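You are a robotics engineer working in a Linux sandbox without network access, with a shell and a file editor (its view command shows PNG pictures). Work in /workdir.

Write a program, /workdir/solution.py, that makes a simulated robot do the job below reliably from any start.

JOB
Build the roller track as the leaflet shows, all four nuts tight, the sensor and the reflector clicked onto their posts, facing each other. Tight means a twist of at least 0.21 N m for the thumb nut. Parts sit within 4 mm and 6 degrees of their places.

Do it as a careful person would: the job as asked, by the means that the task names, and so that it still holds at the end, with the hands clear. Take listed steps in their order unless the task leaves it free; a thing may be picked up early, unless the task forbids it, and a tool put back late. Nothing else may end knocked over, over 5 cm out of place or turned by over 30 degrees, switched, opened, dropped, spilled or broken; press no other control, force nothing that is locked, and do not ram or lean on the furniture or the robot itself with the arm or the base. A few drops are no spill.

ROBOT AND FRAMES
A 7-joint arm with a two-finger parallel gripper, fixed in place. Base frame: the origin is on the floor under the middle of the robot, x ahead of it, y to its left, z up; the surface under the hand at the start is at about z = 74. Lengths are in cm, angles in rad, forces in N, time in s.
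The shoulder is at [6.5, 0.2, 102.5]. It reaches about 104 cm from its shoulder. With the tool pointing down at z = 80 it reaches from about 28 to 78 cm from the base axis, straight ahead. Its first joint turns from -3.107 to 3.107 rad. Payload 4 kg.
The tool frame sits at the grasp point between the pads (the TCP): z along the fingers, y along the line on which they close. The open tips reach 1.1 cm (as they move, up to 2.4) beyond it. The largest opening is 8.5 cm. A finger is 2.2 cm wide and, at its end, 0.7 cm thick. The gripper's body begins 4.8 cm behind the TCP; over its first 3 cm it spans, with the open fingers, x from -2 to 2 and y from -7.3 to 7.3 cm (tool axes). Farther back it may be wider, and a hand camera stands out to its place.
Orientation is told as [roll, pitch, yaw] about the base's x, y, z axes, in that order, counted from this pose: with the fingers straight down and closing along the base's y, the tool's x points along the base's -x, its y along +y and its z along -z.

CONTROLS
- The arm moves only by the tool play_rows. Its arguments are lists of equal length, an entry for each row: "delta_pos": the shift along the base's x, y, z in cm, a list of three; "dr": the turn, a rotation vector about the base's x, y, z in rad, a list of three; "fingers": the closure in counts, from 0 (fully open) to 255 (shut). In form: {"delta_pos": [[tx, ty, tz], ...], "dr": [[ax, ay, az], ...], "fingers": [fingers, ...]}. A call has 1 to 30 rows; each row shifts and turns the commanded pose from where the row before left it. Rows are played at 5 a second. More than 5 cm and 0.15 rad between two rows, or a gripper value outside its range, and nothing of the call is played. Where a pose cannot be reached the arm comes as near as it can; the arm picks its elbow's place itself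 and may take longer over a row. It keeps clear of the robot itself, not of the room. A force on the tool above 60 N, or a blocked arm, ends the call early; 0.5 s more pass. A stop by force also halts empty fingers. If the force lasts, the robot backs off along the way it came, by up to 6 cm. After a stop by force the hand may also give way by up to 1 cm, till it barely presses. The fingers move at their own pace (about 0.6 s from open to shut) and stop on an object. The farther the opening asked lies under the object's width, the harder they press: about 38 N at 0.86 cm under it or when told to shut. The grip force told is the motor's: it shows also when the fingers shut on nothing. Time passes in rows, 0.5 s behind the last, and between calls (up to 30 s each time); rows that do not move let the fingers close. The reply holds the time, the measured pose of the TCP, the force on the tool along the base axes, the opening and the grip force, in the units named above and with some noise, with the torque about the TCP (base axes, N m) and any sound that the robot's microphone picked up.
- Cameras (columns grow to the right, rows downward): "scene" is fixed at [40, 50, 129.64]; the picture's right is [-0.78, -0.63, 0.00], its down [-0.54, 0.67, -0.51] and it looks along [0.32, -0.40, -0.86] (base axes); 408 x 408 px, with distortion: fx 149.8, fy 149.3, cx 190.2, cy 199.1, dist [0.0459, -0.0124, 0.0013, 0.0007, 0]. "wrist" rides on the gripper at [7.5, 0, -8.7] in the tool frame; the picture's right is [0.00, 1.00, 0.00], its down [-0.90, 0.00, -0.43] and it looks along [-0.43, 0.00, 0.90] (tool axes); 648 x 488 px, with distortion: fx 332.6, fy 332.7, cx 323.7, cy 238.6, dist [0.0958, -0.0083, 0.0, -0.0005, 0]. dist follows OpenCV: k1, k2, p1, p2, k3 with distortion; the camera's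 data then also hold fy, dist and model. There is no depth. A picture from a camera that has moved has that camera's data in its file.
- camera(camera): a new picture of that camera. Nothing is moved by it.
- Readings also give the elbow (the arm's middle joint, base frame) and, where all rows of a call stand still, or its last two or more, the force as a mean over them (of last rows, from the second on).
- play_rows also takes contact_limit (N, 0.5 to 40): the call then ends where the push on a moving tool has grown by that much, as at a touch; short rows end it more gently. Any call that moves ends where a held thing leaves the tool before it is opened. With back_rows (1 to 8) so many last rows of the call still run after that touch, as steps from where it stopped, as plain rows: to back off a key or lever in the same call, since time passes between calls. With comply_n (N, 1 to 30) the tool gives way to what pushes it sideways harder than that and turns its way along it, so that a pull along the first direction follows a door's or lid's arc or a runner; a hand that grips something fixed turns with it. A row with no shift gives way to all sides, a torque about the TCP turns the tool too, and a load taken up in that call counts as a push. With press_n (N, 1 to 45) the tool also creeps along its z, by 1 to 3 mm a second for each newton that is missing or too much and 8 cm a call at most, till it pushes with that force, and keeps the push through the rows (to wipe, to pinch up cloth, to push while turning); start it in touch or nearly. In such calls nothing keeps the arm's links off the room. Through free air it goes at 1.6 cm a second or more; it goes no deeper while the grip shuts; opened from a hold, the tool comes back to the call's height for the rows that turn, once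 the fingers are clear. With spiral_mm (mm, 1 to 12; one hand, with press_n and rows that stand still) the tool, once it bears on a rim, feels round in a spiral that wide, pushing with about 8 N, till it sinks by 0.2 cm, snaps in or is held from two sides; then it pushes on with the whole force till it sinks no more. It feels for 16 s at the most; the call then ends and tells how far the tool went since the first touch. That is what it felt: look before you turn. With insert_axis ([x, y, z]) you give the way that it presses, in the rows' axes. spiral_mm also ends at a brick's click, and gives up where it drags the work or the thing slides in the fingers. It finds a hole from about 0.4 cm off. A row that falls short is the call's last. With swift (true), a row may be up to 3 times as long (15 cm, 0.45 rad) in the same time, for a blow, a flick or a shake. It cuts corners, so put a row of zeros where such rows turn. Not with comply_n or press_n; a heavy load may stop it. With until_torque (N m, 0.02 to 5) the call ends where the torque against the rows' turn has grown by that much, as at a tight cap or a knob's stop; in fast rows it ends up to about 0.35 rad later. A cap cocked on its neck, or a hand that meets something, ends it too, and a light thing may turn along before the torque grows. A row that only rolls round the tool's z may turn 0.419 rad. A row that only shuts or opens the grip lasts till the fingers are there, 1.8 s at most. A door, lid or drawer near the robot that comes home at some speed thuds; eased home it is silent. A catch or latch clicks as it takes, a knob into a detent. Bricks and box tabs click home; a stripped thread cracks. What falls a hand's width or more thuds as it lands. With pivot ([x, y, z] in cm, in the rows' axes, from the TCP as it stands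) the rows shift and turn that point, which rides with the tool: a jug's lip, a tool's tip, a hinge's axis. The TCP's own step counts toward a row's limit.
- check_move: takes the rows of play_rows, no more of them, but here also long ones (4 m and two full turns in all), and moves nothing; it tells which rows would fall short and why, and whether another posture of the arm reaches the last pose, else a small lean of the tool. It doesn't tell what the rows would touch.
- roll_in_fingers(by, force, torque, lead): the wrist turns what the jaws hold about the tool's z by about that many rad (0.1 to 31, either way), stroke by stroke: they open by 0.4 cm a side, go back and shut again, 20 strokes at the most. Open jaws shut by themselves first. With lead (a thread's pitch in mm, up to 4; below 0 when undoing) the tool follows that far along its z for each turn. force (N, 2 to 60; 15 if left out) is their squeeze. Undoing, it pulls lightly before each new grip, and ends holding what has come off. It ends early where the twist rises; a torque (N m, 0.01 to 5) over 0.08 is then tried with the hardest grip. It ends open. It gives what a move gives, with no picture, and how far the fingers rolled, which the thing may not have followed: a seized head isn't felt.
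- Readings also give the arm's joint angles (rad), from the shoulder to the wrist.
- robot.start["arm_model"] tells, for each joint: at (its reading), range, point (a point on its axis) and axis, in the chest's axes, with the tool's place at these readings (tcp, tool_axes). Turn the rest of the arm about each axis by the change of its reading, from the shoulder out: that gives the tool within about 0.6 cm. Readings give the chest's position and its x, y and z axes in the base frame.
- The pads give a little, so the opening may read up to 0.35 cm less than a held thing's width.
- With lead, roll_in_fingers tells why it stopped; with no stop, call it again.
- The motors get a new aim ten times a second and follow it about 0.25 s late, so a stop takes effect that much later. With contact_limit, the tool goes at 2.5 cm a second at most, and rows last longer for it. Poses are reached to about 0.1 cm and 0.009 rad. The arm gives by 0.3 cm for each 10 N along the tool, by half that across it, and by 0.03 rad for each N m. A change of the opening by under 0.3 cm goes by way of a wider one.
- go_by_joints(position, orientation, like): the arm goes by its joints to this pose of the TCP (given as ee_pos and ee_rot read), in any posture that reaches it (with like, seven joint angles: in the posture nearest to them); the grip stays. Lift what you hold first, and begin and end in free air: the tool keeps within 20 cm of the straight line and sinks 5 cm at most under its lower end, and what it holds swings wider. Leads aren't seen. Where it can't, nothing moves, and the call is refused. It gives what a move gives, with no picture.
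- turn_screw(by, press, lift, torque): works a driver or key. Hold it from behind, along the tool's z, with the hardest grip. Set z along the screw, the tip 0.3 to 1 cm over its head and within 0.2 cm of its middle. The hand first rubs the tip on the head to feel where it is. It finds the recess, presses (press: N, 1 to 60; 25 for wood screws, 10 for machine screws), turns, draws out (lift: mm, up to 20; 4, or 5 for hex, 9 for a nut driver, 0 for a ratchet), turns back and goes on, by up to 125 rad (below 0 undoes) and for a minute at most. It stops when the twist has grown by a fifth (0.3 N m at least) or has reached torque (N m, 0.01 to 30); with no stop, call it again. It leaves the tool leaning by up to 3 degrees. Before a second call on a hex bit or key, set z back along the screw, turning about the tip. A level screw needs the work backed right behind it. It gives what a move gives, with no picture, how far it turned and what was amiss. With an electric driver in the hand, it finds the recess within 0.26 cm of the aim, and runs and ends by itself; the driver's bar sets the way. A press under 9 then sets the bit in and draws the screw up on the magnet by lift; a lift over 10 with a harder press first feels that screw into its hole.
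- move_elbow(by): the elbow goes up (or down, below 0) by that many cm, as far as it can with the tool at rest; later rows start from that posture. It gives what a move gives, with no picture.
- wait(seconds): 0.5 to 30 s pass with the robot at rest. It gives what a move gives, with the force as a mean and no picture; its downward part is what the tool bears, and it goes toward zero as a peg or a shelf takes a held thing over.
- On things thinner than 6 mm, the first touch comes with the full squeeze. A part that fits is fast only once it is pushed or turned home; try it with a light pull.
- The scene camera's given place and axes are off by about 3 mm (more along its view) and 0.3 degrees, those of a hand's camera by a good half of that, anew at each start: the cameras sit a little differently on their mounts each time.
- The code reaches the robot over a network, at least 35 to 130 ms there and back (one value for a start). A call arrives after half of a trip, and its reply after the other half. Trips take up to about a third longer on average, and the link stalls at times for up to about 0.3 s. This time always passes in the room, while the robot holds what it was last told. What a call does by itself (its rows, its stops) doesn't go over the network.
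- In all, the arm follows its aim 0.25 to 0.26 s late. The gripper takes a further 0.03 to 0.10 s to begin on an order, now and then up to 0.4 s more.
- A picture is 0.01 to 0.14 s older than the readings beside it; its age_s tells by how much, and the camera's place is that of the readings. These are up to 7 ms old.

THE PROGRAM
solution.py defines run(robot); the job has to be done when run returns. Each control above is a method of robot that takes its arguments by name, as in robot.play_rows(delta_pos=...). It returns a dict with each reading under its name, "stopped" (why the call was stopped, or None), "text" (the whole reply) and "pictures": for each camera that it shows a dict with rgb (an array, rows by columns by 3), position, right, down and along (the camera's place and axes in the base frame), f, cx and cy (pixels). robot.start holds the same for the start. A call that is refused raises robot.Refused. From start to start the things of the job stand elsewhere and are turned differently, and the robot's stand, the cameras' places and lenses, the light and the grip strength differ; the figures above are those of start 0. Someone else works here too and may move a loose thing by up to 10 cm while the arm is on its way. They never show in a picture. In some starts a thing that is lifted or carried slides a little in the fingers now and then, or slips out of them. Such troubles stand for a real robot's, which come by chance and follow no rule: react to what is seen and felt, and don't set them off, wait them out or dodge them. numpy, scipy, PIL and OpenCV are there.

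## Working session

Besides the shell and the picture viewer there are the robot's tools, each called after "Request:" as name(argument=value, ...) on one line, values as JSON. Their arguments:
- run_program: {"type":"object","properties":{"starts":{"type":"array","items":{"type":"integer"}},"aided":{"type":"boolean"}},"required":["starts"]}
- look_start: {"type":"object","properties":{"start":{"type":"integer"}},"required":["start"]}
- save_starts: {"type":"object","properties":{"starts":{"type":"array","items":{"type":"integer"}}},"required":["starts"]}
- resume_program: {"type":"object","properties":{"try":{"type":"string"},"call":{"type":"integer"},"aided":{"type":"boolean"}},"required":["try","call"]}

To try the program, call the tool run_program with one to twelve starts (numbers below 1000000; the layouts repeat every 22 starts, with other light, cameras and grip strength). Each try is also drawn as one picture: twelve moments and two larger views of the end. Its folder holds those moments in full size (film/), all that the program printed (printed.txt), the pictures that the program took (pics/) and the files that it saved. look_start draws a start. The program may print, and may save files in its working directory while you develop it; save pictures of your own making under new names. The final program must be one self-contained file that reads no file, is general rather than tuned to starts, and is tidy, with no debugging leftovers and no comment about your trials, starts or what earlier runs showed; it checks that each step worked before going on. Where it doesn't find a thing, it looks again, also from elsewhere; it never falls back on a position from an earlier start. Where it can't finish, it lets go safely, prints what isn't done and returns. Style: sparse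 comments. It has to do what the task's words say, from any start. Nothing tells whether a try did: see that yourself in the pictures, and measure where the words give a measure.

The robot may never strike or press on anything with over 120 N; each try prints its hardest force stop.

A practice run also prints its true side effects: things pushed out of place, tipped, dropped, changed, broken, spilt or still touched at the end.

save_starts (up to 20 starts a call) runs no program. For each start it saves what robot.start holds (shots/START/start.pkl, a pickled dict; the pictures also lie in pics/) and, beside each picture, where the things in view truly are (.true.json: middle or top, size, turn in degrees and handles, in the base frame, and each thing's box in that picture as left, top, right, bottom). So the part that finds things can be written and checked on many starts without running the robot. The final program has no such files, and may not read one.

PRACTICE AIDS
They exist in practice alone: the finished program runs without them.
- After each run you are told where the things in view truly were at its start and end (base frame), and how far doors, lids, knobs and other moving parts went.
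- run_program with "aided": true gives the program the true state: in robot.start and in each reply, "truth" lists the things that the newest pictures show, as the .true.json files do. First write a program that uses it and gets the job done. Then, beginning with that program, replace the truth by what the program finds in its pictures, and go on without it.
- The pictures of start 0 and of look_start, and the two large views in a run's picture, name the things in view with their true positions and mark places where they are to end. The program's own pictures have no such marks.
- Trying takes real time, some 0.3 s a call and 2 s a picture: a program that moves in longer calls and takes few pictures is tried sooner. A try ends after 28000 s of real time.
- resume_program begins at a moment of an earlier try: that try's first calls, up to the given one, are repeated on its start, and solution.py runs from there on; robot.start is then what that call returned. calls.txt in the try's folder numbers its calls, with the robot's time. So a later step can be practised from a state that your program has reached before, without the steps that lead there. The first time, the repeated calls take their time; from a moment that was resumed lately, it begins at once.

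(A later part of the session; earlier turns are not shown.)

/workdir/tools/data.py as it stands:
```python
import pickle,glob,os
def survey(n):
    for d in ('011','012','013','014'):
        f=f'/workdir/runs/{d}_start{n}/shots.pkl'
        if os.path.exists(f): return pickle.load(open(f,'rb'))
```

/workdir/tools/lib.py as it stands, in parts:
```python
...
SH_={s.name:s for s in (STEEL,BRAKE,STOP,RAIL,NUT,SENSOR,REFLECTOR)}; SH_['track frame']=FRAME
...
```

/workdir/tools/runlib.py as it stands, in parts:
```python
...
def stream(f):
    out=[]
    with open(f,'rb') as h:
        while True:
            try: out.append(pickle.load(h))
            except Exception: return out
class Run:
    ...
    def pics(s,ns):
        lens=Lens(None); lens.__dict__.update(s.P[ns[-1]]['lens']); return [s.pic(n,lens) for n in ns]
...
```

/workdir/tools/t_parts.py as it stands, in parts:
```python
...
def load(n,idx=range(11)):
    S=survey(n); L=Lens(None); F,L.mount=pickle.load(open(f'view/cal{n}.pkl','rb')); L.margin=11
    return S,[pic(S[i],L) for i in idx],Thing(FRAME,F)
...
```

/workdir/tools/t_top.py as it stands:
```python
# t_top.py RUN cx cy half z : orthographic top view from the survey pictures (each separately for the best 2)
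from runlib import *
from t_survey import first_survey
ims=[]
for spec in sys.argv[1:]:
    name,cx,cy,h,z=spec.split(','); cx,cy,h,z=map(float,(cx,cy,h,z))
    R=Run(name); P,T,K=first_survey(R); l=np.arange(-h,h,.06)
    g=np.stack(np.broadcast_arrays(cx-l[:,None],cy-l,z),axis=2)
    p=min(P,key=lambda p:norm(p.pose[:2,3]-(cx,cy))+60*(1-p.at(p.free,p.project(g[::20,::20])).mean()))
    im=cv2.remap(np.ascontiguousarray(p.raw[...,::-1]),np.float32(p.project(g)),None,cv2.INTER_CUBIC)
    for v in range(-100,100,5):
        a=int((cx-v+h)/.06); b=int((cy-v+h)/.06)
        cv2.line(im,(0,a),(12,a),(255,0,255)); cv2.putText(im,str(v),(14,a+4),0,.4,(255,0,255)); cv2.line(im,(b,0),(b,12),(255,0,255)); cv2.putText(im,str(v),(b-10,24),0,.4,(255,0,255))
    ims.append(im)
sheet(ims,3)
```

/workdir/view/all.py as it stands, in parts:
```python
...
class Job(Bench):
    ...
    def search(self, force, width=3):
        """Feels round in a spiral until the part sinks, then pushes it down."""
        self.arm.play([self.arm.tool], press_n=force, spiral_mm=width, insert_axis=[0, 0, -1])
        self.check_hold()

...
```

```bash
cd /workdir && cat > tools/t_lay.py <<'E'
from lib import *
for s in range(22):
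    t=max([json.load(open(f'/workdir/shots/{s}/pics/000_{c}.true.json'))['things'] for c in('scene','wrist')],key=len)
    F=[x for x in t if x['name']=='track frame'][0]
    R=[x for x in t if 'roller' in x['name']]; K=[x for x in R if x['centre'][2]>76]
    yaw=np.radians(K[0]['yaw']); ax=np.array([np.cos(yaw),np.sin(yaw),0]); n=np.cross(Z,ax)
    print(s,len(t),'F',F['centre'][:2],F['yaw'],'| rack',sorted((round(float((np.array(x['centre'])-K[0]['centre'])@n),1),round(float((np.array(x['centre'])-K[0]['centre'])@ax),1),x['centre'][2],int(x['yaw']),x['tilt']) for x in K),'| others',{x['name'] for x in t}-set(SH_),[ (x['name'],x['tilt']) for x in t if x['tilt']>3])
E
cd tools && python t_lay.py
```

```text
0 16 F [51.1, 6.2] -87.0 | rack [(0.0, 0.0, 76.4, -97, 0), (5.5, -0.1, 76.4, -97, 0), (11.1, -0.1, 76.4, -97, 0), (22.1, 7.0, 76.3, 85, 8)] | others set() [('steel roller', 8)]
1 16 F [55.5, 17.1] -91.0 | rack [(0.0, 0.0, 76.4, -76, 0), (5.6, 0.0, 76.4, -76, 0), (11.0, 0.1, 76.4, -76, 0), (16.6, 0.0, 76.4, -76, 0)] | others set() []
2 16 F [57.6, 0.9] -93.0 | rack [(0.0, 0.0, 76.4, -101, 0), (5.5, 0.0, 76.4, -101, 0), (11.0, 0.0, 76.4, -101, 0), (16.5, 0.1, 76.4, -101, 0)] | others set() []
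3 16 F [64.0, 5.7] 85.0 | rack [(0.0, 0.0, 76.4, -96, 0), (5.5, 0.0, 76.4, -96, 0), (11.0, 0.1, 76.4, -96, 0), (16.5, 0.1, 76.4, -96, 0), (22.0, 0.1, 76.4, -96, 0)] | others set() []
4 16 F [66.4, -1.0] 93.0 | rack [(0.0, 0.0, 76.4, -91, 0), (5.5, 0.0, 76.4, -91, 0), (11.0, 0.0, 76.4, -91, 0), (16.5, 0.0, 76.4, -91, 0)] | others set() []
5 16 F [67.8, 1.9] -91.0 | rack [(0.0, 0.0, 76.4, -93, 0), (5.5, 0.0, 76.4, -93, 0), (11.0, 0.0, 76.4, -93, 0), (22.0, 0.0, 76.4, -93, 0)] | others set() [('steel roller', 6)]
6 16 F [53.7, -8.2] -91.0 | rack [(0.0, 0.0, 76.4, -102, 0), (5.5, -0.0, 76.4, -102, 0), (16.6, 7.0, 76.3, -101, 8), (21.9, -0.2, 76.4, -102, 0)] | others set() [('steel roller', 8)]
7 16 F [53.7, 11.8] -96.0 | rack [(0.0, 0.0, 76.4, -87, 5), (5.4, 4.4, 76.4, -88, 0), (10.9, 4.4, 76.4, -88, 0), (16.4, 4.5, 76.4, -88, 0), (21.8, 11.0, 76.3, -90, 9)] | others set() [('steel roller', 5), ('steel roller', 9)]
8 16 F [58.5, 20.0] -90.0 | rack [(0.0, 0.0, 76.4, -91, 0), (5.5, 0.0, 76.4, -91, 0), (11.0, 0.0, 76.4, -91, 0), (16.5, 0.0, 76.4, -91, 0)] | others set() []
9 16 F [50.3, 3.5] -89.0 | rack [(0.0, 0.0, 76.4, -103, 0), (5.5, 0.1, 76.4, -103, 0), (16.5, 0.1, 76.4, -103, 0), (22.0, 0.1, 76.4, -103, 0)] | others set() []
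10 16 F [30.5, -49.6] -132.0 | rack [(0.0, 0.0, 76.4, -132, 0), (5.5, -0.1, 76.4, -132, 0), (11.0, -0.1, 76.4, -132, 0), (16.5, -0.1, 76.4, -132, 0), (22.0, -0.1, 76.4, -132, 0)] | others set() []
11 16 F [61.3, 1.4] -84.0 | rack [(0.0, 0.0, 76.4, -75, 0), (5.5, 0.0, 76.4, -75, 0), (16.4, 0.1, 76.4, -75, 0), (21.9, 0.1, 76.4, -75, 0), (27.5, 0.1, 76.4, -75, 0)] | others set() []
12 16 F [52.7, -1.5] 99.0 | rack [(0.0, 0.0, 76.4, -98, 0), (5.6, 0.0, 76.4, -98, 0), (11.0, 0.1, 76.4, -98, 0), (22.0, 0.1, 76.4, -98, 0), (27.6, 0.2, 76.4, -98, 0)] | others set() []
13 16 F [69.7, 1.8] -92.0 | rack [(0.0, 0.0, 76.4, -99, 0), (5.5, -0.1, 76.4, -99, 0), (11.0, -0.0, 76.4, -99, 0), (16.5, -0.1, 76.4, -99, 0), (22.0, -0.0, 76.4, -99, 0)] | others set() []
14 16 F [60.2, 6.4] -97.0 | rack [(0.0, 0.0, 76.4, -90, 0), (16.5, 0.0, 76.4, -90, 0), (22.0, 0.0, 76.4, -90, 0), (27.5, 0.0, 76.4, -90, 0)] | others set() []
15 16 F [55.0, 9.7] -81.0 | rack [(0.0, 0.0, 76.4, -90, 0), (5.5, 0.0, 76.4, -90, 0), (11.0, 0.0, 76.4, -90, 0), (16.5, 0.0, 76.4, -90, 0)] | others set() []
16 16 F [56.6, -3.8] -93.0 | rack [(0.0, 0.0, 76.4, -95, 0), (5.4, 0.1, 76.4, -95, 0), (11.0, 0.1, 76.4, -95, 0), (16.5, 0.2, 76.4, -95, 0), (22.0, 0.2, 76.4, -95, 0)] | others set() []
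17 16 F [52.8, 14.8] -83.0 | rack [(0.0, 0.0, 76.4, -74, 0), (5.5, 0.0, 76.4, -74, 0), (11.0, 0.1, 76.4, -74, 0), (16.5, 0.2, 76.4, -74, 0), (22.0, 0.2, 76.4, -74, 0)] | others set() []
18 16 F [54.6, 5.0] -90.0 | rack [(0.0, 0.0, 76.4, -78, 0), (5.5, 0.0, 76.4, -78, 0), (10.9, -0.0, 76.4, -78, 0), (16.5, 0.0, 76.4, -78, 0), (22.0, 0.1, 76.4, -78, 0)] | others set() []
19 16 F [55.1, -3.0] -88.0 | rack [(0.0, 0.0, 76.4, -81, 0), (5.6, 0.1, 76.4, -81, 0), (11.0, 0.0, 76.4, -81, 0), (16.5, -0.0, 76.4, -81, 0), (22.1, 0.1, 76.4, -81, 0)] | others set() []
20 16 F [53.5, 10.0] -90.0 | rack [(0.0, 0.0, 76.4, -83, 0), (5.5, -0.0, 76.4, -83, 0), (11.0, -0.1, 76.4, -83, 0), (16.5, -0.1, 76.4, -83, 0)] | others set() []
21 16 F [60.5, 22.1] -90.0 | rack [(0.0, 0.0, 76.4, -95, 0), (5.4, 0.0, 76.4, -95, 0), (11.0, 0.1, 76.4, -95, 0), (16.5, 0.2, 76.4, -95, 0), (22.0, 0.2, 76.4, -95, 0)] | others set() []
```

```bash
cd /workdir && awk '/======== roller 3/{f=1} /======== roller 4/{f=0} f' runs/015_start9/log.txt | cut -c1-300 | grep -v "pic [0-9]*$" | tail -42
```

```text
  283.3    .110 play_rows [0.0, -0.16, -0.05, 1]  [58.4, -31.21, 77.92] F [1.4, -0.4, 0.7] Mz 0.01 w 3.98 j3/7 0.382 -1.014  
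  284.3    .111 play_rows [0.0, 0.0, 0.0, 1]  [58.39, -31.2, 77.9] F [-0.5, -0.1, -0.4] Mz -0.01 w 2.43 j3/7 0.382 -1.014  
  285.4    .112 play_rows [0.0, 0.0, 3.0, 3]  [58.35, -31.25, 80.9] F [-0.3, 0.1, -1.6] Mz 0.0 w 2.43 j3/7 0.394 -1.023  
  285.4 > pick cost 0.1 opening 4.0 hold [0.06, 0.0, 1.51] [60.99, 77.84, -0.0, -0.0, -1.26]
  291.7    .113 play_rows [-8.17, 33.55, 3.01, 28]  [50.2, 2.13, 83.81] F [1.0, 0.6, -1.8] Mz -0.01 w 2.43 j3/7 -0.044 -0.068  
  291.7   fit gauge steel roller pic [34] q 0.72 [50.35, 2.14, 82.36] moved [-0.2, -0.05, 0.03] [0.0, -0.017, -0.003] err [0.15, 0.04, -0.04] yaw 0.0 tilt 0
  291.7   fit align frame pic [34] q 0.53 [50.25, 3.46, 74.0] moved [-0.06, 0.02, 0.0] [0.0, 0.0, -0.003] err [-0.05, -0.04, 0.0] yaw -89.0 tilt 0
  292.8    .115 play_rows [-0.23, 0.18, -1.39, 1]  [50.0, 2.29, 82.37] F [-0.3, -0.2, -1.0] Mz 0.01 w 2.43 j3/7 -0.044 -0.068  
  294.3    .116 play_rows [-0.03, 0.02, -2.35, 12] {'contact_limit': 4.0} [49.95, 2.38, 81.98] F [-0.1, 0.1, -1.3] Mz -0.01 w 2.43 j3/7 -0.042 -0.072 stopped in row 5: TOUCH 
  297.3    .117 play_rows [0.0, 0.0, 0.0, 1] {'press_n': 9, 'spiral_mm': 3, 'insert_axis': [0, 0, -1]} [50.1, 2.38, 81.09] F [-0.3, -0.6, 1.7] Mz 0.01 w 2.43 j3/7 -0.042 -0.07 stopped in row 1: it sank and bears again, or is held from two sides; the commanded pose is now the measured one {'the tool 
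  297.3 > lay_in False gap 0.85 
  299.1    .118 play_rows [-0.15, -0.13, 2.78, 6]  [49.93, 2.23, 83.79] F [0.2, -0.1, -1.9] Mz 0.04 w 2.43 j3/7 -0.045 -0.063  
  299.1   fit gauge steel roller pic [35] q 0.69 [50.22, 2.22, 82.31] moved [-0.1, -0.0, -0.01] [0.0, -0.064, 0.002] err [0.32, 0.02, -0.09] yaw 1.0 tilt 3
  299.1   fit align frame pic [35] q 0.36 [50.22, 3.45, 74.0] moved [-0.04, -0.01, 0.0] [0.0, 0.0, -0.001] err [-0.08, -0.05, 0.0] yaw -89.0 tilt 0
  300.7    .120 play_rows [-0.18, 0.06, -1.38, 2]  [49.77, 2.36, 82.52] F [0.8, -0.2, -1.9] Mz -0.01 w 2.43 j3/7 -0.035 -0.084  
  301.5    .121 play_rows [-0.02, -0.07, -0.11, 1]  [49.79, 2.32, 82.34] F [-0.1, 0.2, -2.1] Mz 0.01 w 2.43 j3/7 -0.033 -0.086  
  303.2    .122 play_rows [-0.04, -0.03, -2.33, 12] {'contact_limit': 4.0} [49.75, 2.36, 81.87] F [-0.3, 0.1, -1.6] Mz -0.04 w 2.43 j3/7 -0.035 -0.08 stopped in row 5: TOUCH 
  305.7    .123 play_rows [0.0, 0.0, 0.0, 1] {'press_n': 9, 'spiral_mm': 3, 'insert_axis': [0, 0, -1]} [49.83, 2.39, 81.07] F [-0.1, -0.7, 1.1] Mz -0.01 w 2.43 j3/7 -0.033 -0.082 stopped in row 1: it sank and bears again, or is held from two sides; the commanded pose is now the measured one {'the to
  305.7 > lay_in False gap 0.84 
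  307.6    .124 play_rows [-0.07, -0.14, 2.79, 6]  [49.79, 2.21, 83.83] F [0.0, -0.5, -1.0] Mz -0.01 w 2.43 j3/7 -0.038 -0.077  
  307.6   fit gauge steel roller pic [36] q 0.59 [50.01, 2.21, 82.43] moved [0.18, 0.0, 0.04] [-0.0, -0.071, -0.002] err [0.11, 0.01, -0.07] yaw 1.0 tilt 3
  307.6   fit align frame pic [36] q 0.37 [50.22, 3.46, 74.0] moved [-0.05, -0.0, 0.0] [0.0, 0.0, -0.002] err [-0.08, -0.04, 0.0] yaw -89.0 tilt 0
  308.9    .126 play_rows [0.04, 0.1, -1.49, 2]  [49.81, 2.39, 82.3] F [-0.6, -0.5, -1.2] Mz 0.01 w 2.43 j3/7 -0.033 -0.08  
  309.7    .127 play_rows [0.02, -0.08, 0.04, 1]  [49.89, 2.26, 82.37] F [0.6, 0.5, -1.2] Mz -0.01 w 2.43 j3/7 -0.03 -0.086  
  310.5    .128 play_rows [-0.04, 0.03, -0.02, 1]  [49.76, 2.22, 82.32] F [0.5, 0.1, -1.9] Mz -0.01 w 2.43 j3/7 -0.03 -0.086  
  311.3    .129 play_rows [0.04, 0.04, 0.01, 1]  [49.76, 2.33, 82.42] F [-0.4, -0.5, -1.3] Mz -0.04 w 2.43 j3/7 -0.028 -0.089  
  312.1    .130 play_rows [0.04, -0.01, -0.04, 1]  [49.88, 2.28, 82.34] F [0.0, 1.7, -0.7] Mz -0.01 w 2.43 j3/7 -0.03 -0.086  
  313.9    .131 play_rows [-0.05, 0.03, -2.4, 13] {'contact_limit': 4.0} [49.84, 2.38, 81.79] F [0.5, 0.8, -1.8] Mz -0.02 w 2.43 j3/7 -0.028 -0.089 stopped in row 6: TOUCH 
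  316.7    .132 play_rows [0.0, 0.0, 0.0, 1] {'press_n': 9, 'spiral_mm': 3, 'insert_axis': [0, 0, -1]} [49.99, 2.37, 80.99] F [-0.3, 0.5, -0.6] Mz 0.03 w 2.43 j3/7 -0.033 -0.082 stopped in row 1: it sank and bears again, or is held from two sides; the commanded pose is now the measured one {'the too
  316.7 > lay_in False gap 0.83 
  318.6    .133 play_rows [-0.15, -0.12, 2.8, 6]  [49.84, 2.18, 83.81] F [1.0, -0.4, -1.8] Mz 0.0 w 2.43 j3/7 -0.035 -0.079  
  318.6   fit gauge steel roller pic [37] q 0.63 [49.95, 2.16, 82.45] moved [0.2, -0.0, 0.03] [-0.0, -0.064, 0.0] err [-0.05, -0.04, -0.05] yaw 1.0 tilt 4
  318.6   fit align frame pic [37] q 0.37 [50.23, 3.45, 74.0] moved [-0.05, 0.01, 0.0] [0.0, 0.0, -0.002] err [-0.07, -0.05, 0.0] yaw -89.0 tilt 0
  319.8    .135 play_rows [0.12, 0.12, -1.52, 2]  [50.01, 2.31, 82.34] F [0.1, -0.6, -1.7] Mz 0.01 w 2.43 j3/7 -0.024 -0.093  
  323.2    .136 play_rows [-0.05, -0.01, -2.45, 13] {'contact_limit': 4.0} [49.97, 2.36, 80.06] F [-0.4, -0.1, 1.8] Mz -0.02 w 2.43 j3/7 -0.003 -0.11 stopped in row 13: TOUCH 
  323.2 > lay_in True gap -0.03 
  324.2    .137 play_rows [0.0, 0.0, 0.0, 1]  [49.95, 2.36, 80.05] F [0.1, -0.4, 0.4] Mz 0.01 w 3.28 j3/7 -0.003 -0.11  
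  325.8    .138 play_rows [0.0, 0.0, 4.0, 5]  [50.02, 2.39, 84.12] F [-0.6, -0.5, 1.3] Mz 0.02 w 3.28 j3/7 -0.014 -0.101  
  328.2    .139 play_rows [-1.71, 0.02, 7.82, 7]  [48.23, 2.28, 91.95] F [0.9, 0.0, 0.3] Mz -0.01 w 8.52 j3/7 -0.03 -0.086  
  328.2   fit <genexpr> frame pic [38] q 0.54 [50.21, 3.41, 74.0] moved [-0.01, -0.02, 0.0] [0.0, 0.0, -0.0] err [-0.09, -0.09, 0.0] yaw -89.0 tilt 0
  328.2   fit <genexpr> frame pic [38] q 0.54 [50.21, 3.41, 74.0] moved [-0.01, -0.02, 0.0] [0.0, 0.0, -0.0] err [-0.09, -0.09, 0.0] yaw -89.0 tilt 0
  328.2   fit seen_at steel roller pic [38] q 0.45 [50.16, 2.3, 78.7] moved [-0.08, -0.0, -0.05] [-0.0, -0.001, -0.004] err [-0.14, -0.1, -0.1] yaw 1.0 tilt 0
```

```bash
cd /workdir && awk '/======== roller 6/{f=1} /======== end stop/{f=0} f' runs/015_start9/log.txt | grep -E "gauge|align|TOUCH|spiral|lay_in" | cut -c1-200 ; echo; awk '/======== end stop/{f=1} /======== rail 1/{f=0} f' runs/015_start3/log.txt | grep -E "gauge|align|TOUCH|spiral|lay_in" | cut -c1-200; echo;  awk '/======== rail 1/{f=1} /======== rail 2/{f=0} f' runs/015_start19/log.txt | grep -E "gauge|align|TOUCH|spiral|lay_in" | cut -c1-200; echo; awk '/======== roller 3/{f=1} /======== roller 4/{f=0} f' runs/015_start4/log.txt | grep -E "gauge|align|TOUCH|spiral|lay_in" | cut -c1-200
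```

```text
  454.6   fit gauge end stop pic [54] q 0.86 [50.16, -10.98, 83.5] moved [-0.03, 0.04, -0.27] [-0.003, 0.024, -0.003] err [-0.24, 0.02, -0.3] yaw -89.0 tilt 0
  454.6   fit align frame pic [54] q 0.54 [50.31, 3.51, 74.0] moved [-0.1, 0.09, 0.0] [0.0, 0.0, 0.001] err [0.01, 0.01, 0.0] yaw -89.0 tilt 0
  457.4    .212 play_rows [-0.06, 0.02, -2.97, 15] {'contact_limit': 4.0} [50.65, -10.89, 85.24] F [0.6, 0.0, -1.8] Mz 0.01 w 1.82 j3/7 0.035 0.291 stopped in row 5: TOUCH 
  462.3    .213 play_rows [0.0, 0.0, 0.0, 1] {'press_n': 9, 'spiral_mm': 3, 'insert_axis': [0, 0, -1]} [50.32, -10.93, 84.26] F [-0.3, -0.5, 3.3] Mz -0.02 w 1.82 j3/7 0.005 0.335 stopped in row 1: it 
  462.3 > lay_in False gap 1.06 
  464.4   fit gauge end stop pic [55] q 0.86 [50.31, -10.92, 83.93] moved [0.03, 0.0, -0.03] [0.002, -0.006, -0.001] err [-0.19, -0.02, -0.37] yaw -89.0 tilt 2
  464.4   fit align frame pic [55] q 0.53 [50.34, 3.51, 74.0] moved [-0.1, 0.11, 0.0] [0.0, 0.0, 0.001] err [0.04, 0.01, 0.0] yaw -89.0 tilt 0
  470.2    .221 play_rows [0.01, -0.03, -2.95, 15] {'contact_limit': 4.0} [50.41, -10.94, 85.49] F [0.1, 2.4, -1.7] Mz -0.18 w 1.82 j3/7 0.024 0.3 stopped in row 5: TOUCH 
  475.4    .222 play_rows [0.0, 0.0, 0.0, 1] {'press_n': 9, 'spiral_mm': 3, 'insert_axis': [0, 0, -1]} [50.21, -10.83, 84.26] F [-0.2, -0.2, -0.2] Mz 0.0 w 1.82 j3/7 0.01 0.316 stopped in row 1: it sa
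  475.4 > lay_in False gap 1.03 
  477.5   fit gauge end stop pic [56] q 0.85 [50.15, -11.11, 83.94] moved [-0.03, 0.0, -0.01] [0.003, -0.02, -0.003] err [-0.25, -0.01, -0.36] yaw -89.0 tilt 3
  477.5   fit align frame pic [56] q 0.52 [50.35, 3.53, 74.0] moved [-0.12, 0.13, 0.0] [0.0, 0.0, 0.002] err [0.05, 0.03, 0.0] yaw -89.0 tilt 0
  482.1    .228 play_rows [-0.05, -0.01, -2.92, 15] {'contact_limit': 4.0} [50.68, -10.9, 85.17] F [0.3, 0.0, -0.4] Mz 0.01 w 1.82 j3/7 0.033 0.278 stopped in row 7: TOUCH 
  487.5    .229 play_rows [0.0, 0.0, 0.0, 1] {'press_n': 9, 'spiral_mm': 3, 'insert_axis': [0, 0, -1]} [50.43, -10.92, 84.28] F [-0.1, -0.5, -1.7] Mz 0.0 w 1.82 j3/7 0.003 0.318 stopped in row 1: it s
  487.5 > lay_in False gap 1.04 
  489.6   fit gauge end stop pic [57] q 0.81 [50.41, -11.05, 84.01] moved [0.08, 0.01, 0.07] [0.0, -0.012, 0.002] err [-0.19, 0.05, -0.29] yaw -89.0 tilt 2
  489.6   fit align frame pic [57] q 0.52 [50.27, 3.55, 74.0] moved [-0.14, 0.04, 0.0] [0.0, 0.0, -0.0] err [-0.03, 0.05, 0.0] yaw -89.0 tilt 0
  495.4    .234 play_rows [-0.02, -0.03, -2.97, 15] {'contact_limit': 4.0} [50.44, -10.91, 83.12] F [0.8, -0.3, -1.8] Mz -0.01 w 1.82 j3/7 0.028 0.271 stopped in row 15: TOUCH 
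  495.4 > lay_in True gap -0.07 

  400.6   fit gauge guide rail pic [49] q 0.83 [54.75, 4.92, 85.86] moved [0.03, 0.04, 0.02] [-0.001, 0.001, -0.005] err [-0.05, -0.08, -0.04] yaw -95.0 tilt 0
  400.6   fit align frame pic [49] q 0.29 [64.03, 5.66, 74.0] moved [-0.02, -0.04, 0.0] [0.0, 0.0, -0.001] err [0.03, -0.04, 0.0] yaw 85.0 tilt 0
  404.8    .193 play_rows [0.01, -0.03, -4.18, 21] {'contact_limit': 4.0} [54.76, 2.85, 86.23] F [0.0, 0.5, -1.7] Mz 0.04 w 2.43 j3/7 0.476 -1.539 stopped in row 5: TOUCH 
  408.5    .194 play_rows [0.0, 0.0, 0.0, 1] {'press_n': 9, 'spiral_mm': 3, 'insert_axis': [0, 0, -1]} [54.71, 2.48, 84.86] F [0.9, -0.4, 0.3] Mz -0.02 w 2.43 j3/7 0.426 -1.463 stopped in row 1: it sa
  408.5 > lay_in False gap 2.33 
  410.4   fit gauge guide rail pic [50] q 0.84 [54.96, 4.94, 85.89] moved [-0.01, -0.01, 0.11] [0.0, 0.038, 0.005] err [0.06, -0.06, -0.01] yaw -95.0 tilt 2
  410.4   fit align frame pic [50] q 0.34 [64.06, 5.67, 74.0] moved [-0.01, -0.06, 0.0] [0.0, 0.0, -0.001] err [0.06, -0.03, 0.0] yaw 85.0 tilt 0
  418.5    .205 play_rows [-0.09, -0.01, -4.11, 21] {'contact_limit': 4.0} [54.82, 2.77, 86.19] F [-0.7, 0.0, 0.1] Mz 0.02 w 2.43 j3/7 0.494 -1.583 stopped in row 4: TOUCH 
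  423.8    .206 play_rows [0.0, 0.0, 0.0, 1] {'press_n': 9, 'spiral_mm': 3, 'insert_axis': [0, 0, -1]} [54.63, 2.74, 82.74] F [-0.2, 1.0, -0.3] Mz -0.06 w 2.43 j3/7 0.487 -1.574 stopped in row 1: it s
  423.8 > lay_in True gap 0.0 

  518.3   fit gauge guide rail pic [63] q 0.91 [45.92, -1.86, 85.91] moved [0.03, 0.02, 0.06] [-0.0, -0.0, -0.002] err [-0.08, 0.04, 0.01] yaw -87.0 tilt 0
  518.3   fit align frame pic [63] q 0.54 [55.18, -2.88, 74.0] moved [-0.02, 0.08, 0.0] [0.0, 0.0, -0.0] err [0.08, 0.12, 0.0] yaw -88.0 tilt 0
  526.1    .263 play_rows [-0.09, -0.01, -4.09, 21] {'contact_limit': 4.0} [46.08, 0.77, 86.43] F [-0.3, 0.8, -0.2] Mz 0.02 w 2.42 j3/7 0.253 1.571 stopped in row 4: TOUCH 
  529.8    .264 play_rows [0.0, 0.0, 0.0, 1] {'press_n': 9, 'spiral_mm': 3, 'insert_axis': [0, 0, -1]} [46.0, 0.56, 85.61] F [-0.9, -0.2, -2.4] Mz 0.06 w 2.42 j3/7 0.209 1.648 stopped in row 1: it san
  529.8 > lay_in False gap 2.64 
  531.6   fit gauge guide rail pic [64] q 0.90 [46.21, -1.86, 85.87] moved [-0.03, 0.0, -0.08] [0.0, 0.038, -0.0] err [-0.09, 0.04, -0.03] yaw -88.0 tilt 2
  531.6   fit align frame pic [64] q 0.51 [55.14, -2.88, 74.0] moved [-0.02, 0.04, 0.0] [0.0, 0.0, 0.0] err [0.04, 0.12, 0.0] yaw -88.0 tilt 0
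  537.8    .268 play_rows [-0.01, 0.04, -4.08, 21] {'contact_limit': 4.0} [45.76, 0.82, 82.88] F [1.5, -0.4, -1.3] Mz 0.02 w 2.42 j3/7 0.229 1.504 stopped in row 21: TOUCH 
  537.8 > lay_in True gap 0.06 

  252.3   fit gauge steel roller pic [32] q 0.68 [51.98, -48.1, 78.01] moved [0.02, 0.01, 0.28] [-0.0, -0.008, 0.0] err [0.08, 0.0, -0.09] yaw -43.0 tilt 12
  255.8    .109 play_rows [-0.08, 0.04, -2.09, 11] {'contact_limit': 3} [47.57, -43.73, 76.99] F [0.4, -0.4, -0.4] Mz -0.01 w 2.48 j3/7 0.192 0.225 stopped in row 10: TOUCH 
  275.9   fit gauge steel roller pic [35] q 0.79 [66.22, -0.07, 82.28] moved [0.12, 0.02, -0.04] [-0.0, 0.001, 0.001] err [0.02, -0.07, -0.02] yaw 3.0 tilt 15
  275.9   fit align frame pic [35] q 0.53 [66.54, -1.07, 74.0] moved [-0.04, -0.04, 0.0] [0.0, 0.0, -0.0] err [0.14, -0.07, 0.0] yaw 93.0 tilt 0
  278.9    .122 play_rows [-0.03, -0.03, -2.49, 13] {'contact_limit': 4.0} [66.73, 0.11, 81.83] F [-0.5, 0.7, 1.0] Mz 0.02 w 2.43 j3/7 0.042 0.082 stopped in row 6: TOUCH 
  281.7    .123 play_rows [0.0, 0.0, 0.0, 1] {'press_n': 9, 'spiral_mm': 3, 'insert_axis': [0, 0, -1]} [66.83, 0.12, 81.09] F [-1.1, -0.9, -0.2] Mz 0.0 w 2.43 j3/7 0.04 0.082 stopped in row 1: it sank
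  281.7 > lay_in False gap 0.89 
  283.5   fit gauge steel roller pic [36] q 0.73 [66.54, 0.05, 82.36] moved [0.09, -0.0, 0.01] [-0.0, 0.064, -0.001] err [-0.06, -0.05, -0.04] yaw 3.0 tilt 15
  283.5   fit align frame pic [36] q 0.50 [66.49, -1.05, 74.0] moved [-0.01, 0.0, 0.0] [0.0, 0.0, -0.0] err [0.09, -0.05, 0.0] yaw 93.0 tilt 0
  287.3    .128 play_rows [-0.03, 0.01, -2.44, 13] {'contact_limit': 4.0} [66.82, 0.12, 81.78] F [-1.7, -0.1, -0.9] Mz -0.02 w 2.43 j3/7 0.047 0.073 stopped in row 6: TOUCH 
  290.2    .129 play_rows [0.0, 0.0, 0.0, 1] {'press_n': 9, 'spiral_mm': 3, 'insert_axis': [0, 0, -1]} [66.69, 0.12, 81.02] F [-0.4, -0.2, 1.1] Mz 0.06 w 2.43 j3/7 0.044 0.075 stopped in row 1: it san
  290.2 > lay_in False gap 0.84 
  292.1   fit gauge steel roller pic [37] q 0.65 [66.59, 0.01, 82.37] moved [-0.0, -0.0, 0.03] [-0.0, 0.065, 0.0] err [-0.11, -0.09, -0.03] yaw 3.0 tilt 15
  292.1   fit align frame pic [37] q 0.49 [66.47, -1.08, 74.0] moved [-0.04, 0.02, 0.0] [0.0, 0.0, -0.001] err [0.07, -0.08, 0.0] yaw 93.0 tilt 0
  296.7    .133 play_rows [0.02, -0.02, -2.43, 13] {'contact_limit': 4.0} [66.79, 0.07, 80.1] F [0.1, 0.9, -1.0] Mz 0.0 w 2.43 j3/7 0.049 0.075 stopped in row 13: TOUCH 
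  296.7 > lay_in True gap -0.02 
```

```bash
cd /workdir/tools && OMP_NUM_THREADS=1 python t_gauge.py "014*,015*" gauge 0.45 2>&1 | cut -c1-200
```

```text
brake roller 13 q [0.53 0.68 0.76] prior [-0.05  0.01  0.06] sd [0.06 0.08 0.03] new [-0.01  0.01  0.04] sd [0.1  0.04 0.04]
end stop 14 q [0.75 0.78 0.86] prior [-0.09  0.02  0.05] sd [0.19 0.09 0.11] new [-0.09 -0.01  0.28] sd [0.14 0.07 0.08]
     start6 41 prior [-0.04  0.03  0.02] new [0.01 0.03 0.54] q0.79
guide rail 21 q [0.67 0.73 0.79] prior [ 0.02 -0.05  0.01] sd [0.11 0.05 0.07] new [ 0.   -0.04  0.  ] sd [0.06 0.07 0.07]
light sensor 10 q [0.48 0.52 0.57] prior [-0.1   0.   -0.02] sd [0.12 0.1  0.06] new [-0.16 -0.01  0.12] sd [0.05 0.07 0.19]
reflector 9 q [0.75 0.77 0.93] prior [-0.04 -0.   -0.02] sd [0.06 0.06 0.06] new [-0.23 -0.02  0.27] sd [0.09 0.05 0.1 ]
steel roller 70 q [0.42 0.65 0.77] prior [-0.07 -0.02  0.06] sd [0.11 0.1  0.05] new [-0.02 -0.01  0.03] sd [0.07 0.06 0.04]
     start19 30 prior [-0.2  -0.12  2.08] new [-0.14 -0.04  1.1 ] q0.43
     start19 47 prior [ 0.25 -0.12  0.52] new [-0.07 -0.07  0.06] q0.67
thumb nut 45 q [0.49 0.52 0.59] prior [ 0.01 -0.01  0.02] sd [0.16 0.11 0.05] new [-0.09  0.    0.08] sd [0.07 0.05 0.07]
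```

```bash
cd /workdir && cat > tools/t_moved.py <<'E'
# things that appear at new resting places (not by the robot's hand)
from runlib import *
for d in sorted(sum((glob.glob('/workdir/runs/'+a) for a in sys.argv[1].split(',')),[])):
    P=stream(d+'/pics.pkl'); s=int(d.split('start')[-1])%22
    t0=max([json.load(open(f'/workdir/shots/{s}/pics/000_{c}.true.json'))['things'] for c in('scene','wrist')],key=len)
    seen=[(t['name'],np.array(t['centre'])) for t in t0]; F=[t for t in t0 if t['name']=='track frame'][0]; out=[]
    puts=[np.array(eval(l.split('put_down')[1])) for l in open(d+'/log.txt') if '> put_down' in l]
    for n,r in enumerate(P):
        for t in r['truth'] or []:
            c=np.array(t['centre'])
            if r['width']<3.2 and norm(c-r['data']['position'])<18: continue
            if t['name']!='track frame' and t['tilt']<3 and c[2]>78 and norm((c-F['centre'])[:2])<19: continue
            if any(a==t['name'] and norm(c-b)<.6 for a,b in seen) or any(norm(c-p)<1 for p in puts): continue
            if 'roller' in t['name'] and abs(c[2]-78.8)<.2: continue
            seen.append((t['name'],c)); out.append('%s@%.0fs %s yaw %.0f tilt %.0f'%(t['name'],r['t'],t['centre'],t['yaw'],t['tilt']))
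    print(os.path.basename(d),'; '.join(out))
E
cd tools && python t_moved.py "014*,015*"
```

```text
014_start1 
014_start5 roller track leaflet@34s [96.2, 6.0, 87.3] yaw -94 tilt 0; roller rest@34s [65.1, -25.9, 75.2] yaw -93 tilt 0; folding rule@236s [103.0, -57.5, 75.7] yaw -20 tilt 0; ear defenders@680s [103.0, 57.5, 78.1] yaw -80 tilt 0
015_start0 
015_start13 roller track leaflet@33s [99.8, -1.4, 87.3] yaw -104 tilt 0; roller rest@33s [63.4, -33.3, 75.2] yaw -99 tilt 0; folding rule@240s [108.0, -57.5, 75.7] yaw -20 tilt 0
015_start14 
015_start19 roller track leaflet@24s [89.9, 11.8, 87.3] yaw -91 tilt 0; roller rest@34s [54.2, -35.0, 75.2] yaw -81 tilt 0; folding rule@248s [98.0, -57.5, 75.7] yaw -20 tilt 0; steel roller@335s [72.4, -38.9, 75.3] yaw 60 tilt 7; ear defenders@549s [98.0, 57.5, 78.1] yaw -80 tilt 0
015_start2 steel roller@113s [31.5, -15.1, 75.3] yaw 89 tilt 7
015_start21 light sensor@1477s [47.2, 56.3, 76.1] yaw 88 tilt 0
015_start3 roller track leaflet@33s [96.7, 9.4, 87.3] yaw -92 tilt 0; roller rest@42s [65.5, -26.0, 75.2] yaw -96 tilt 0; folding rule@178s [103.0, -52.5, 75.7] yaw -20 tilt 0; ear defenders@927s [103.0, 62.5, 78.1] yaw -80 tilt 0
015_start4 roller track leaflet@33s [92.7, 5.4, 87.3] yaw -91 tilt 0; roller rest@33s [59.7, -32.5, 75.2] yaw -91 tilt 0; folding rule@192s [103.0, -57.5, 75.7] yaw -20 tilt 0
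015_start6 
015_start7 
015_start8 
015_start9 roller rest@25s [50.4, -29.3, 75.2] yaw -103 tilt 0; roller track leaflet@98s [86.2, 10.4, 87.3] yaw -74 tilt 0; ear defenders@507s [93.0, 62.5, 78.1] yaw -80 tilt 0; light sensor@1575s [47.0, 43.8, 76.1] yaw 72 tilt 0
```

```bash
cd /workdir/tools && python - <<'E'
from runlib import *
P=stream('/workdir/runs/015_start4/pics.pkl')
s=set()
for r in P:
    for t in r['truth']:
        if t['name'] not in SH_ and t['name'] not in s: s.add(t['name']); print(t)
E
OMP_NUM_THREADS=1 python t_top.py 015_start4,60,-32,22,76 015_start7,52,-20,22,76
```

```text
{'name': 'roller track leaflet', 'centre': [92.7, 5.4, 87.3], 'size': [42.0, 19.3, 26.5], 'yaw': -91.0, 'tilt': 0, 'foot_top_z': [74.0, 100.5]}
{'name': 'roller rest', 'centre': [59.7, -32.5, 75.2], 'size': [11.4, 31.6, 2.4], 'yaw': -91.0, 'tilt': 0, 'foot_top_z': [74.0, 76.4]}
{'name': 'folding rule', 'centre': [103.0, -57.5, 75.7], 'size': [23.5, 1.7, 3.4], 'yaw': -20.0, 'tilt': 0, 'foot_top_z': [74.0, 77.4]}
```

View /workdir/view/v.png

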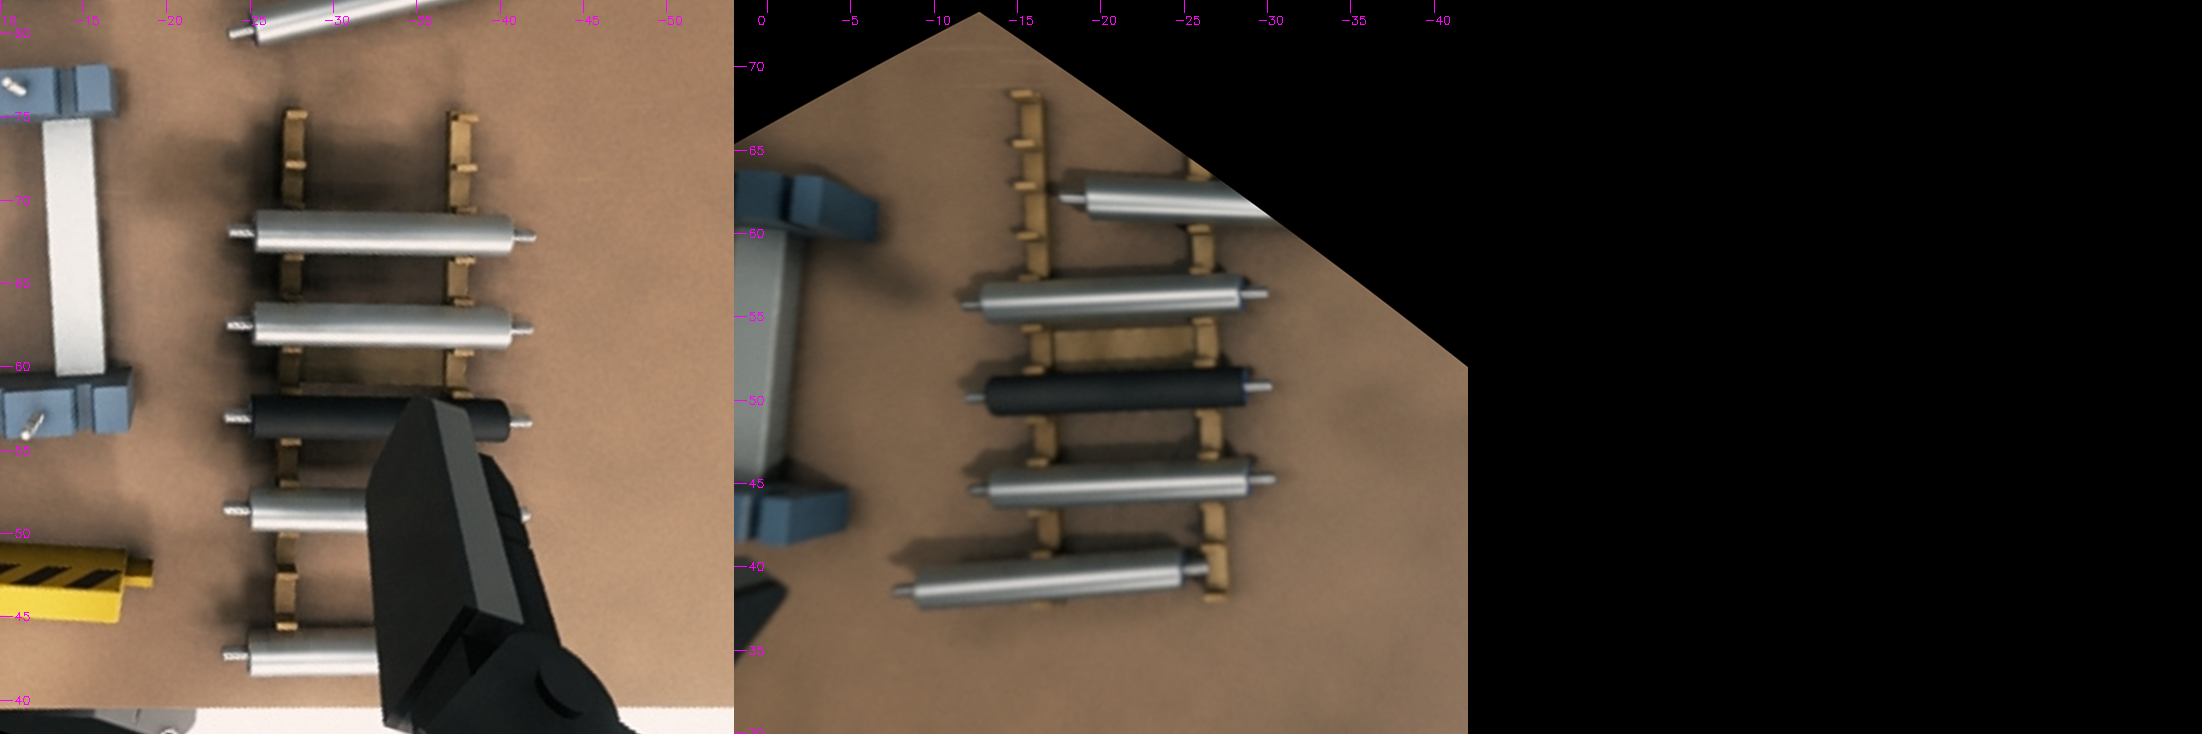

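```bash
cd /workdir && awk '/======== reflector/{f=1} f' runs/015_start21/log.txt | cut -c1-260 | grep -v "pic [0-9]*$" | head -22; grep -h -i "slip\|slid\|left the tool\|leaves" runs/0*/printed.txt runs/0*/calls.txt | cut -c1-250 | sort | uniq -c | head
```

```text
 1449.6 > mount ======== reflector
 1456.8    .372 play_rows [-5.49, 39.28, -7.49, 30]  [42.59, 60.98, 90.32] F [1.1, 0.4, 1.5] Mz 0.03 w 8.54 j3/7 -0.496 2.499  
 1458.0    .373 play_rows [0.0, 0.0, 0.0, 3]  [42.44, 61.01, 90.19] F [0.4, 0.1, 1.2] Mz 0.0 w 8.54 j3/7 -0.494 2.498  
 1458.0 > inspect light sensor q0.71 [43.44, 62.23, 76.1] yaw 116 err [0.04, 0.08, -0.0] yaw 116.0 tilt 0
 1460.8    .375 play_rows [0.96, 1.2, -8.79, 7]  [43.44, 61.92, 81.3] F [0.5, 0.2, 0.6] Mz 0.02 w 4.54 j3/7 -0.482 2.468  
 1460.8   fit pick light sensor pic [78] q 0.69 [43.49, 62.23, 76.1] moved [-0.02, -0.04, 0.0] [0.0, 0.0, -0.007] err [0.09, 0.09, -0.0] yaw 116.0 tilt 0
 1461.8    .377 play_rows [0.01, 0.29, 0.1, 1]  [43.38, 62.25, 81.45] F [-0.4, -0.6, 0.6] Mz 0.01 w 4.54 j3/7 -0.475 2.475  
 1464.5    .378 play_rows [0.07, -0.04, -3.0, 10] {'contact_limit': 4.0} [43.61, 62.3, 78.43] F [0.5, 0.0, 0.0] Mz 0.02 w 4.54 j3/7 -0.473 2.454  
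 1465.2    .379 play_rows [-0.16, -0.09, 0.02, 1]  [43.43, 62.2, 78.5] F [-0.4, -0.8, -0.1] Mz -0.02 w 4.54 j3/7 -0.473 2.454  
 1466.4    .380 play_rows [0.0, 0.0, 0.0, 1]  [43.45, 62.22, 78.37] F [-0.4, 0.3, 0.5] Mz -0.02 w 3.0 j3/7 -0.473 2.456  
 1467.8    .381 play_rows [0.0, 0.0, 3.0, 3]  [43.45, 62.23, 81.38] F [0.4, -0.9, 0.1] Mz -0.01 w 3.0 j3/7 -0.473 2.471  
 1467.8 > pick cost 1.7 opening 4.5 hold [0.03, -0.0, 2.27] [72.59, 78.45, -0.02, -0.03, 2.57]
 1471.5    .382 play_rows [14.37, -22.31, 6.3, 30]  [49.77, 52.48, 87.79] F [1.5, 0.0, -0.6] Mz 0.0 w 0.0 j3/7 -0.408 1.808 stopped in row 16: the held thing left the tool; the commanded pose is now the measured one {'heard': 'thud'}
 1471.5 !! travel the light sensor slipped out of the fingers
 1473.1    .383 play_rows [0.0, 0.0, 4.0, 5]  [49.63, 52.65, 91.83] F [-0.4, 0.1, -0.2] Mz -0.05 w 0.0 j3/7 -0.41 1.831  
 1476.7    .384 play_rows [-7.1, 8.39, -1.63, 11]  [42.41, 60.88, 90.24] F [0.2, -0.7, -0.3] Mz -0.03 w 8.53 j3/7 -0.456 2.478  
 1479.5    .386 play_rows [-2.82, -4.41, 14.2, 10]  [39.68, 56.52, 104.31] F [0.2, -0.4, 0.1] Mz 0.01 w 8.53 j3/7 -0.456 2.487  
 1479.5 !! inspect the light sensor has been moved
 1482.0    .388 play_rows [-1.11, -1.91, 4.0, 5]  [38.46, 54.69, 108.34] F [0.5, 0.0, -0.8] Mz 0.02 w 8.53 j3/7 -0.457 2.487  
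 1485.3    .389 play_rows [9.17, 1.35, -18.14, 13]  [47.75, 56.16, 90.09] F [-0.5, 0.0, -0.3] Mz 0.03 w 8.53 j3/7 -0.412 2.155  
 1485.3 > inspect light sensor q0.70 [47.52, 56.37, 76.1] yaw 88 err [-0.01, 0.08, -0.0] yaw 88.0 tilt 0
 1487.8    .391 play_rows [-0.18, 0.21, -8.69, 7]  [47.64, 56.2, 81.34] F [0.0, 0.9, -0.3] Mz -0.01 w 4.52 j3/7 -0.405 2.077  
      1 sensor: the light sensor slipped out of the fingers
```

```bash
cd /workdir && grep -h "fit gauge" runs/01[45]*/log.txt | python3 -c "
import sys,re
for l in sys.stdin:
    m=eval(re.search(r'moved (\[.*?\])',l)[1])
    if abs(m[2])>.4 or abs(m[0])>.45: print(l[:170].rstrip())
"; awk '/======== nut 1/{f=1} f' runs/015_start2/log.txt | grep -v "pic [0-9]*$" | cut -c1-330 | sed -n '28,50p'
```

```text
  258.7   fit gauge steel roller pic [30] q 0.43 [51.87, -49.83, 78.87] moved [-0.05, 0.07, 1.06] [0.0, -0.051, 0.009] err [-0.13, 0.07, -1.03] yaw -11.0 tilt 1
  393.1   fit gauge steel roller pic [47] q 0.34 [53.35, -47.99, 77.75] moved [0.6, -0.01, -0.03] [-0.0, -0.022, 0.001] err [-0.35, 0.11, -0.55] yaw -177.0 tilt 8
  341.0   fit gauge end stop pic [41] q 0.83 [60.27, 7.68, 83.17] moved [-0.06, -0.06, -0.55] [-0.003, 0.018, -0.002] err [0.07, 0.08, -0.23] yaw -90.0 tilt 1
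 1433.3   fit gauge reflector pic [75] q 0.95 [47.76, 21.85, 84.96] moved [0.05, -0.23, -0.71] [0.004, 0.0, -0.001] err [-0.24, 0.05, -0.34] yaw -90.0 tilt 0
 1523.5   fit gauge light sensor pic [89] q 0.62 [51.48, 7.17, 85.16] moved [-0.01, 0.21, -0.5] [-0.104, -0.001, -0.001] err [-0.24, -0.0, -0.44] yaw 85.0 tilt 6
  130.6   fit gauge steel roller pic [17] q 0.46 [67.21, -14.75, 81.81] moved [0.11, -0.04, -0.46] [0.0, -0.064, 0.005] err [0.01, 0.05, -0.49] yaw -177.0 tilt 1
  323.9   fit gauge steel roller pic [35] q 0.52 [58.52, 8.91, 81.87] moved [-0.0, 0.07, -0.42] [0.0, -0.069, -0.002] err [-0.08, 0.01, -0.53] yaw 0.0 tilt 1
  350.0   fit gauge brake roller pic [41] q 0.52 [50.13, -2.84, 82.96] moved [0.03, 0.02, 0.44] [-0.0, 0.064, -0.012] err [-0.07, -0.04, 0.36] yaw 0.0 tilt 1
  360.8   fit gauge brake roller pic [42] q 0.74 [50.09, -2.72, 82.03] moved [-0.01, -0.06, -0.44] [0.0, -0.059, 0.009] err [-0.11, -0.02, -0.07] yaw 2.0 tilt 3
  407.4   fit gauge steel roller pic [50] q 0.60 [50.57, -7.83, 82.9] moved [0.1, 0.08, 0.64] [0.0, -0.061, 0.005] err [-0.03, 0.07, 0.2] yaw -179.0 tilt 2
  884.0   fit <genexpr> frame pic [62] q 0.50 [57.56, 0.9, 74.0] moved [-0.01, -0.02, 0.0] [0.0, 0.0, -0.002] err [-0.04, 0.0, 0.0] yaw -93.0 tilt 0
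  884.0   fit seen_at thumb nut pic [62] q 0.75 [66.25, -8.12, 82.39] moved [-0.02, 0.09, -0.03] [-0.0, 0.0, 0.0] err [-0.05, 0.08, -0.11] yaw 96.0 tilt 0
  884.0 > mount ======== nut 2
  890.8    .252 play_rows [-34.62, 42.66, -8.0, 22]  [31.9, 34.24, 88.5] F [-0.7, 0.1, 0.5] Mz -0.03 w 8.51 j3/7 -0.34 -0.07  
  890.8 > inspect thumb nut q0.71 [31.97, 34.36, 74.88] yaw 0 err [-0.03, 0.06, -0.02] yaw 120.0 tilt 0
  894.1    .254 play_rows [0.07, 0.12, -9.55, 8]  [31.95, 34.43, 79.03] F [0.2, 1.1, -0.2] Mz -0.01 w 4.27 j3/7 -0.267 -0.141  
  894.1   fit pick thumb nut pic [64] q 0.47 [31.97, 34.39, 74.88] moved [0.01, 0.02, -0.0] [0.0, 0.0, 0.0] err [-0.03, 0.09, -0.02] yaw 120.0 tilt 0
  896.6    .256 play_rows [0.02, -0.04, -2.23, 8] {'contact_limit': 4.0} [31.97, 34.29, 76.67] F [0.0, -1.2, 0.1] Mz -0.03 w 4.27 j3/7 -0.244 -0.155  
  897.4    .257 play_rows [0.0, 0.1, 0.13, 1]  [32.02, 34.44, 76.85] F [0.3, 0.5, -1.0] Mz -0.01 w 4.27 j3/7 -0.255 -0.147  
  898.4    .258 play_rows [0.0, 0.0, 0.0, 1]  [32.01, 34.43, 76.82] F [0.1, 0.5, -0.2] Mz -0.03 w 2.82 j3/7 -0.255 -0.147  
  899.6    .259 play_rows [0.0, 0.0, 3.0, 3]  [31.98, 34.41, 79.9] F [0.6, 0.7, 0.0] Mz 0.05 w 2.82 j3/7 -0.284 -0.126  
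  899.6 > pick cost 0.0 opening 4.3 hold [-0.06, -0.0, 1.94] [43.07, 76.8, -0.0, -0.0, 0.12]
  903.1    .260 play_rows [17.21, -21.69, 7.61, 14]  [49.25, 12.69, 87.49] F [0.0, 0.4, -0.3] Mz -0.01 w 2.82 j3/7 -0.089 -0.131  
  903.1   fit gauge thumb nut pic [65] q 0.70 [49.01, 12.62, 85.42] moved [-0.02, -0.12, -0.14] [0.006, 0.0, -0.0] err [-0.09, -0.08, -0.18] yaw 72.0 tilt 1
  903.1   fit align frame pic [65] q 0.26 [57.49, 0.9, 74.0] moved [-0.01, -0.08, 0.0] [0.0, 0.0, 0.0] err [-0.11, 0.0, 0.0] yaw -93.0 tilt 0
  904.3    .262 play_rows [-0.14, 0.09, -1.43, 1]  [49.22, 12.8, 85.96] F [0.1, -0.3, 0.3] Mz -0.02 w 2.82 j3/7 -0.091 -0.127  
  905.1    .263 play_rows [-0.11, -0.02, 0.1, 1]  [49.0, 12.82, 86.14] F [-0.4, 0.7, 0.5] Mz 0.0 w 2.82 j3/7 -0.089 -0.133  
  905.9    .264 play_rows [0.06, -0.02, -0.05, 1]  [49.06, 12.73, 86.05] F [-0.5, 0.0, 0.0] Mz -0.01 w 2.82 j3/7 -0.084 -0.14  
  906.7    .265 play_rows [0.02, 0.03, 0.0, 1]  [49.04, 12.76, 86.07] F [0.0, 0.0, 0.2] Mz 0.02 w 2.82 j3/7 -0.087 -0.136  
  908.1    .266 play_rows [0.07, 0.02, -1.31, 7] {'contact_limit': 3} [49.07, 12.8, 85.68] F [-0.3, 0.3, 0.5] Mz -0.01 w 2.82 j3/7 -0.086 -0.138 stopped in row 4: TOUCH 
  911.5    .267 play_rows [0.0, 0.0, 0.0, 1] {'press_n': 6, 'spiral_mm': 3, 'insert_axis': [0, 0, -1]} [49.17, 12.71, 84.99] F [0.7, -0.8, 1.0] Mz -0.01 w 2.82 j3/7 -0.087 -0.133 stopped in row 1: it sank and bears again, or is held from two sides; the commanded pose is now the measured one {'the tool went since the first touch'
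  912.5    .268 play_rows [0.0, 0.0, 0.0, 1]  [49.16, 12.71, 84.98] F [-0.1, 0.2, 0.0] Mz -0.02 w 3.61 j3/7 -0.087 -0.133  
  913.3    .269 play_rows [-0.12, 0.01, 0.0, 1]  [49.08, 12.8, 84.98] F [-0.8, 0.2, 0.3] Mz -0.02 w 3.56 j3/7 -0.087 -0.134  
```

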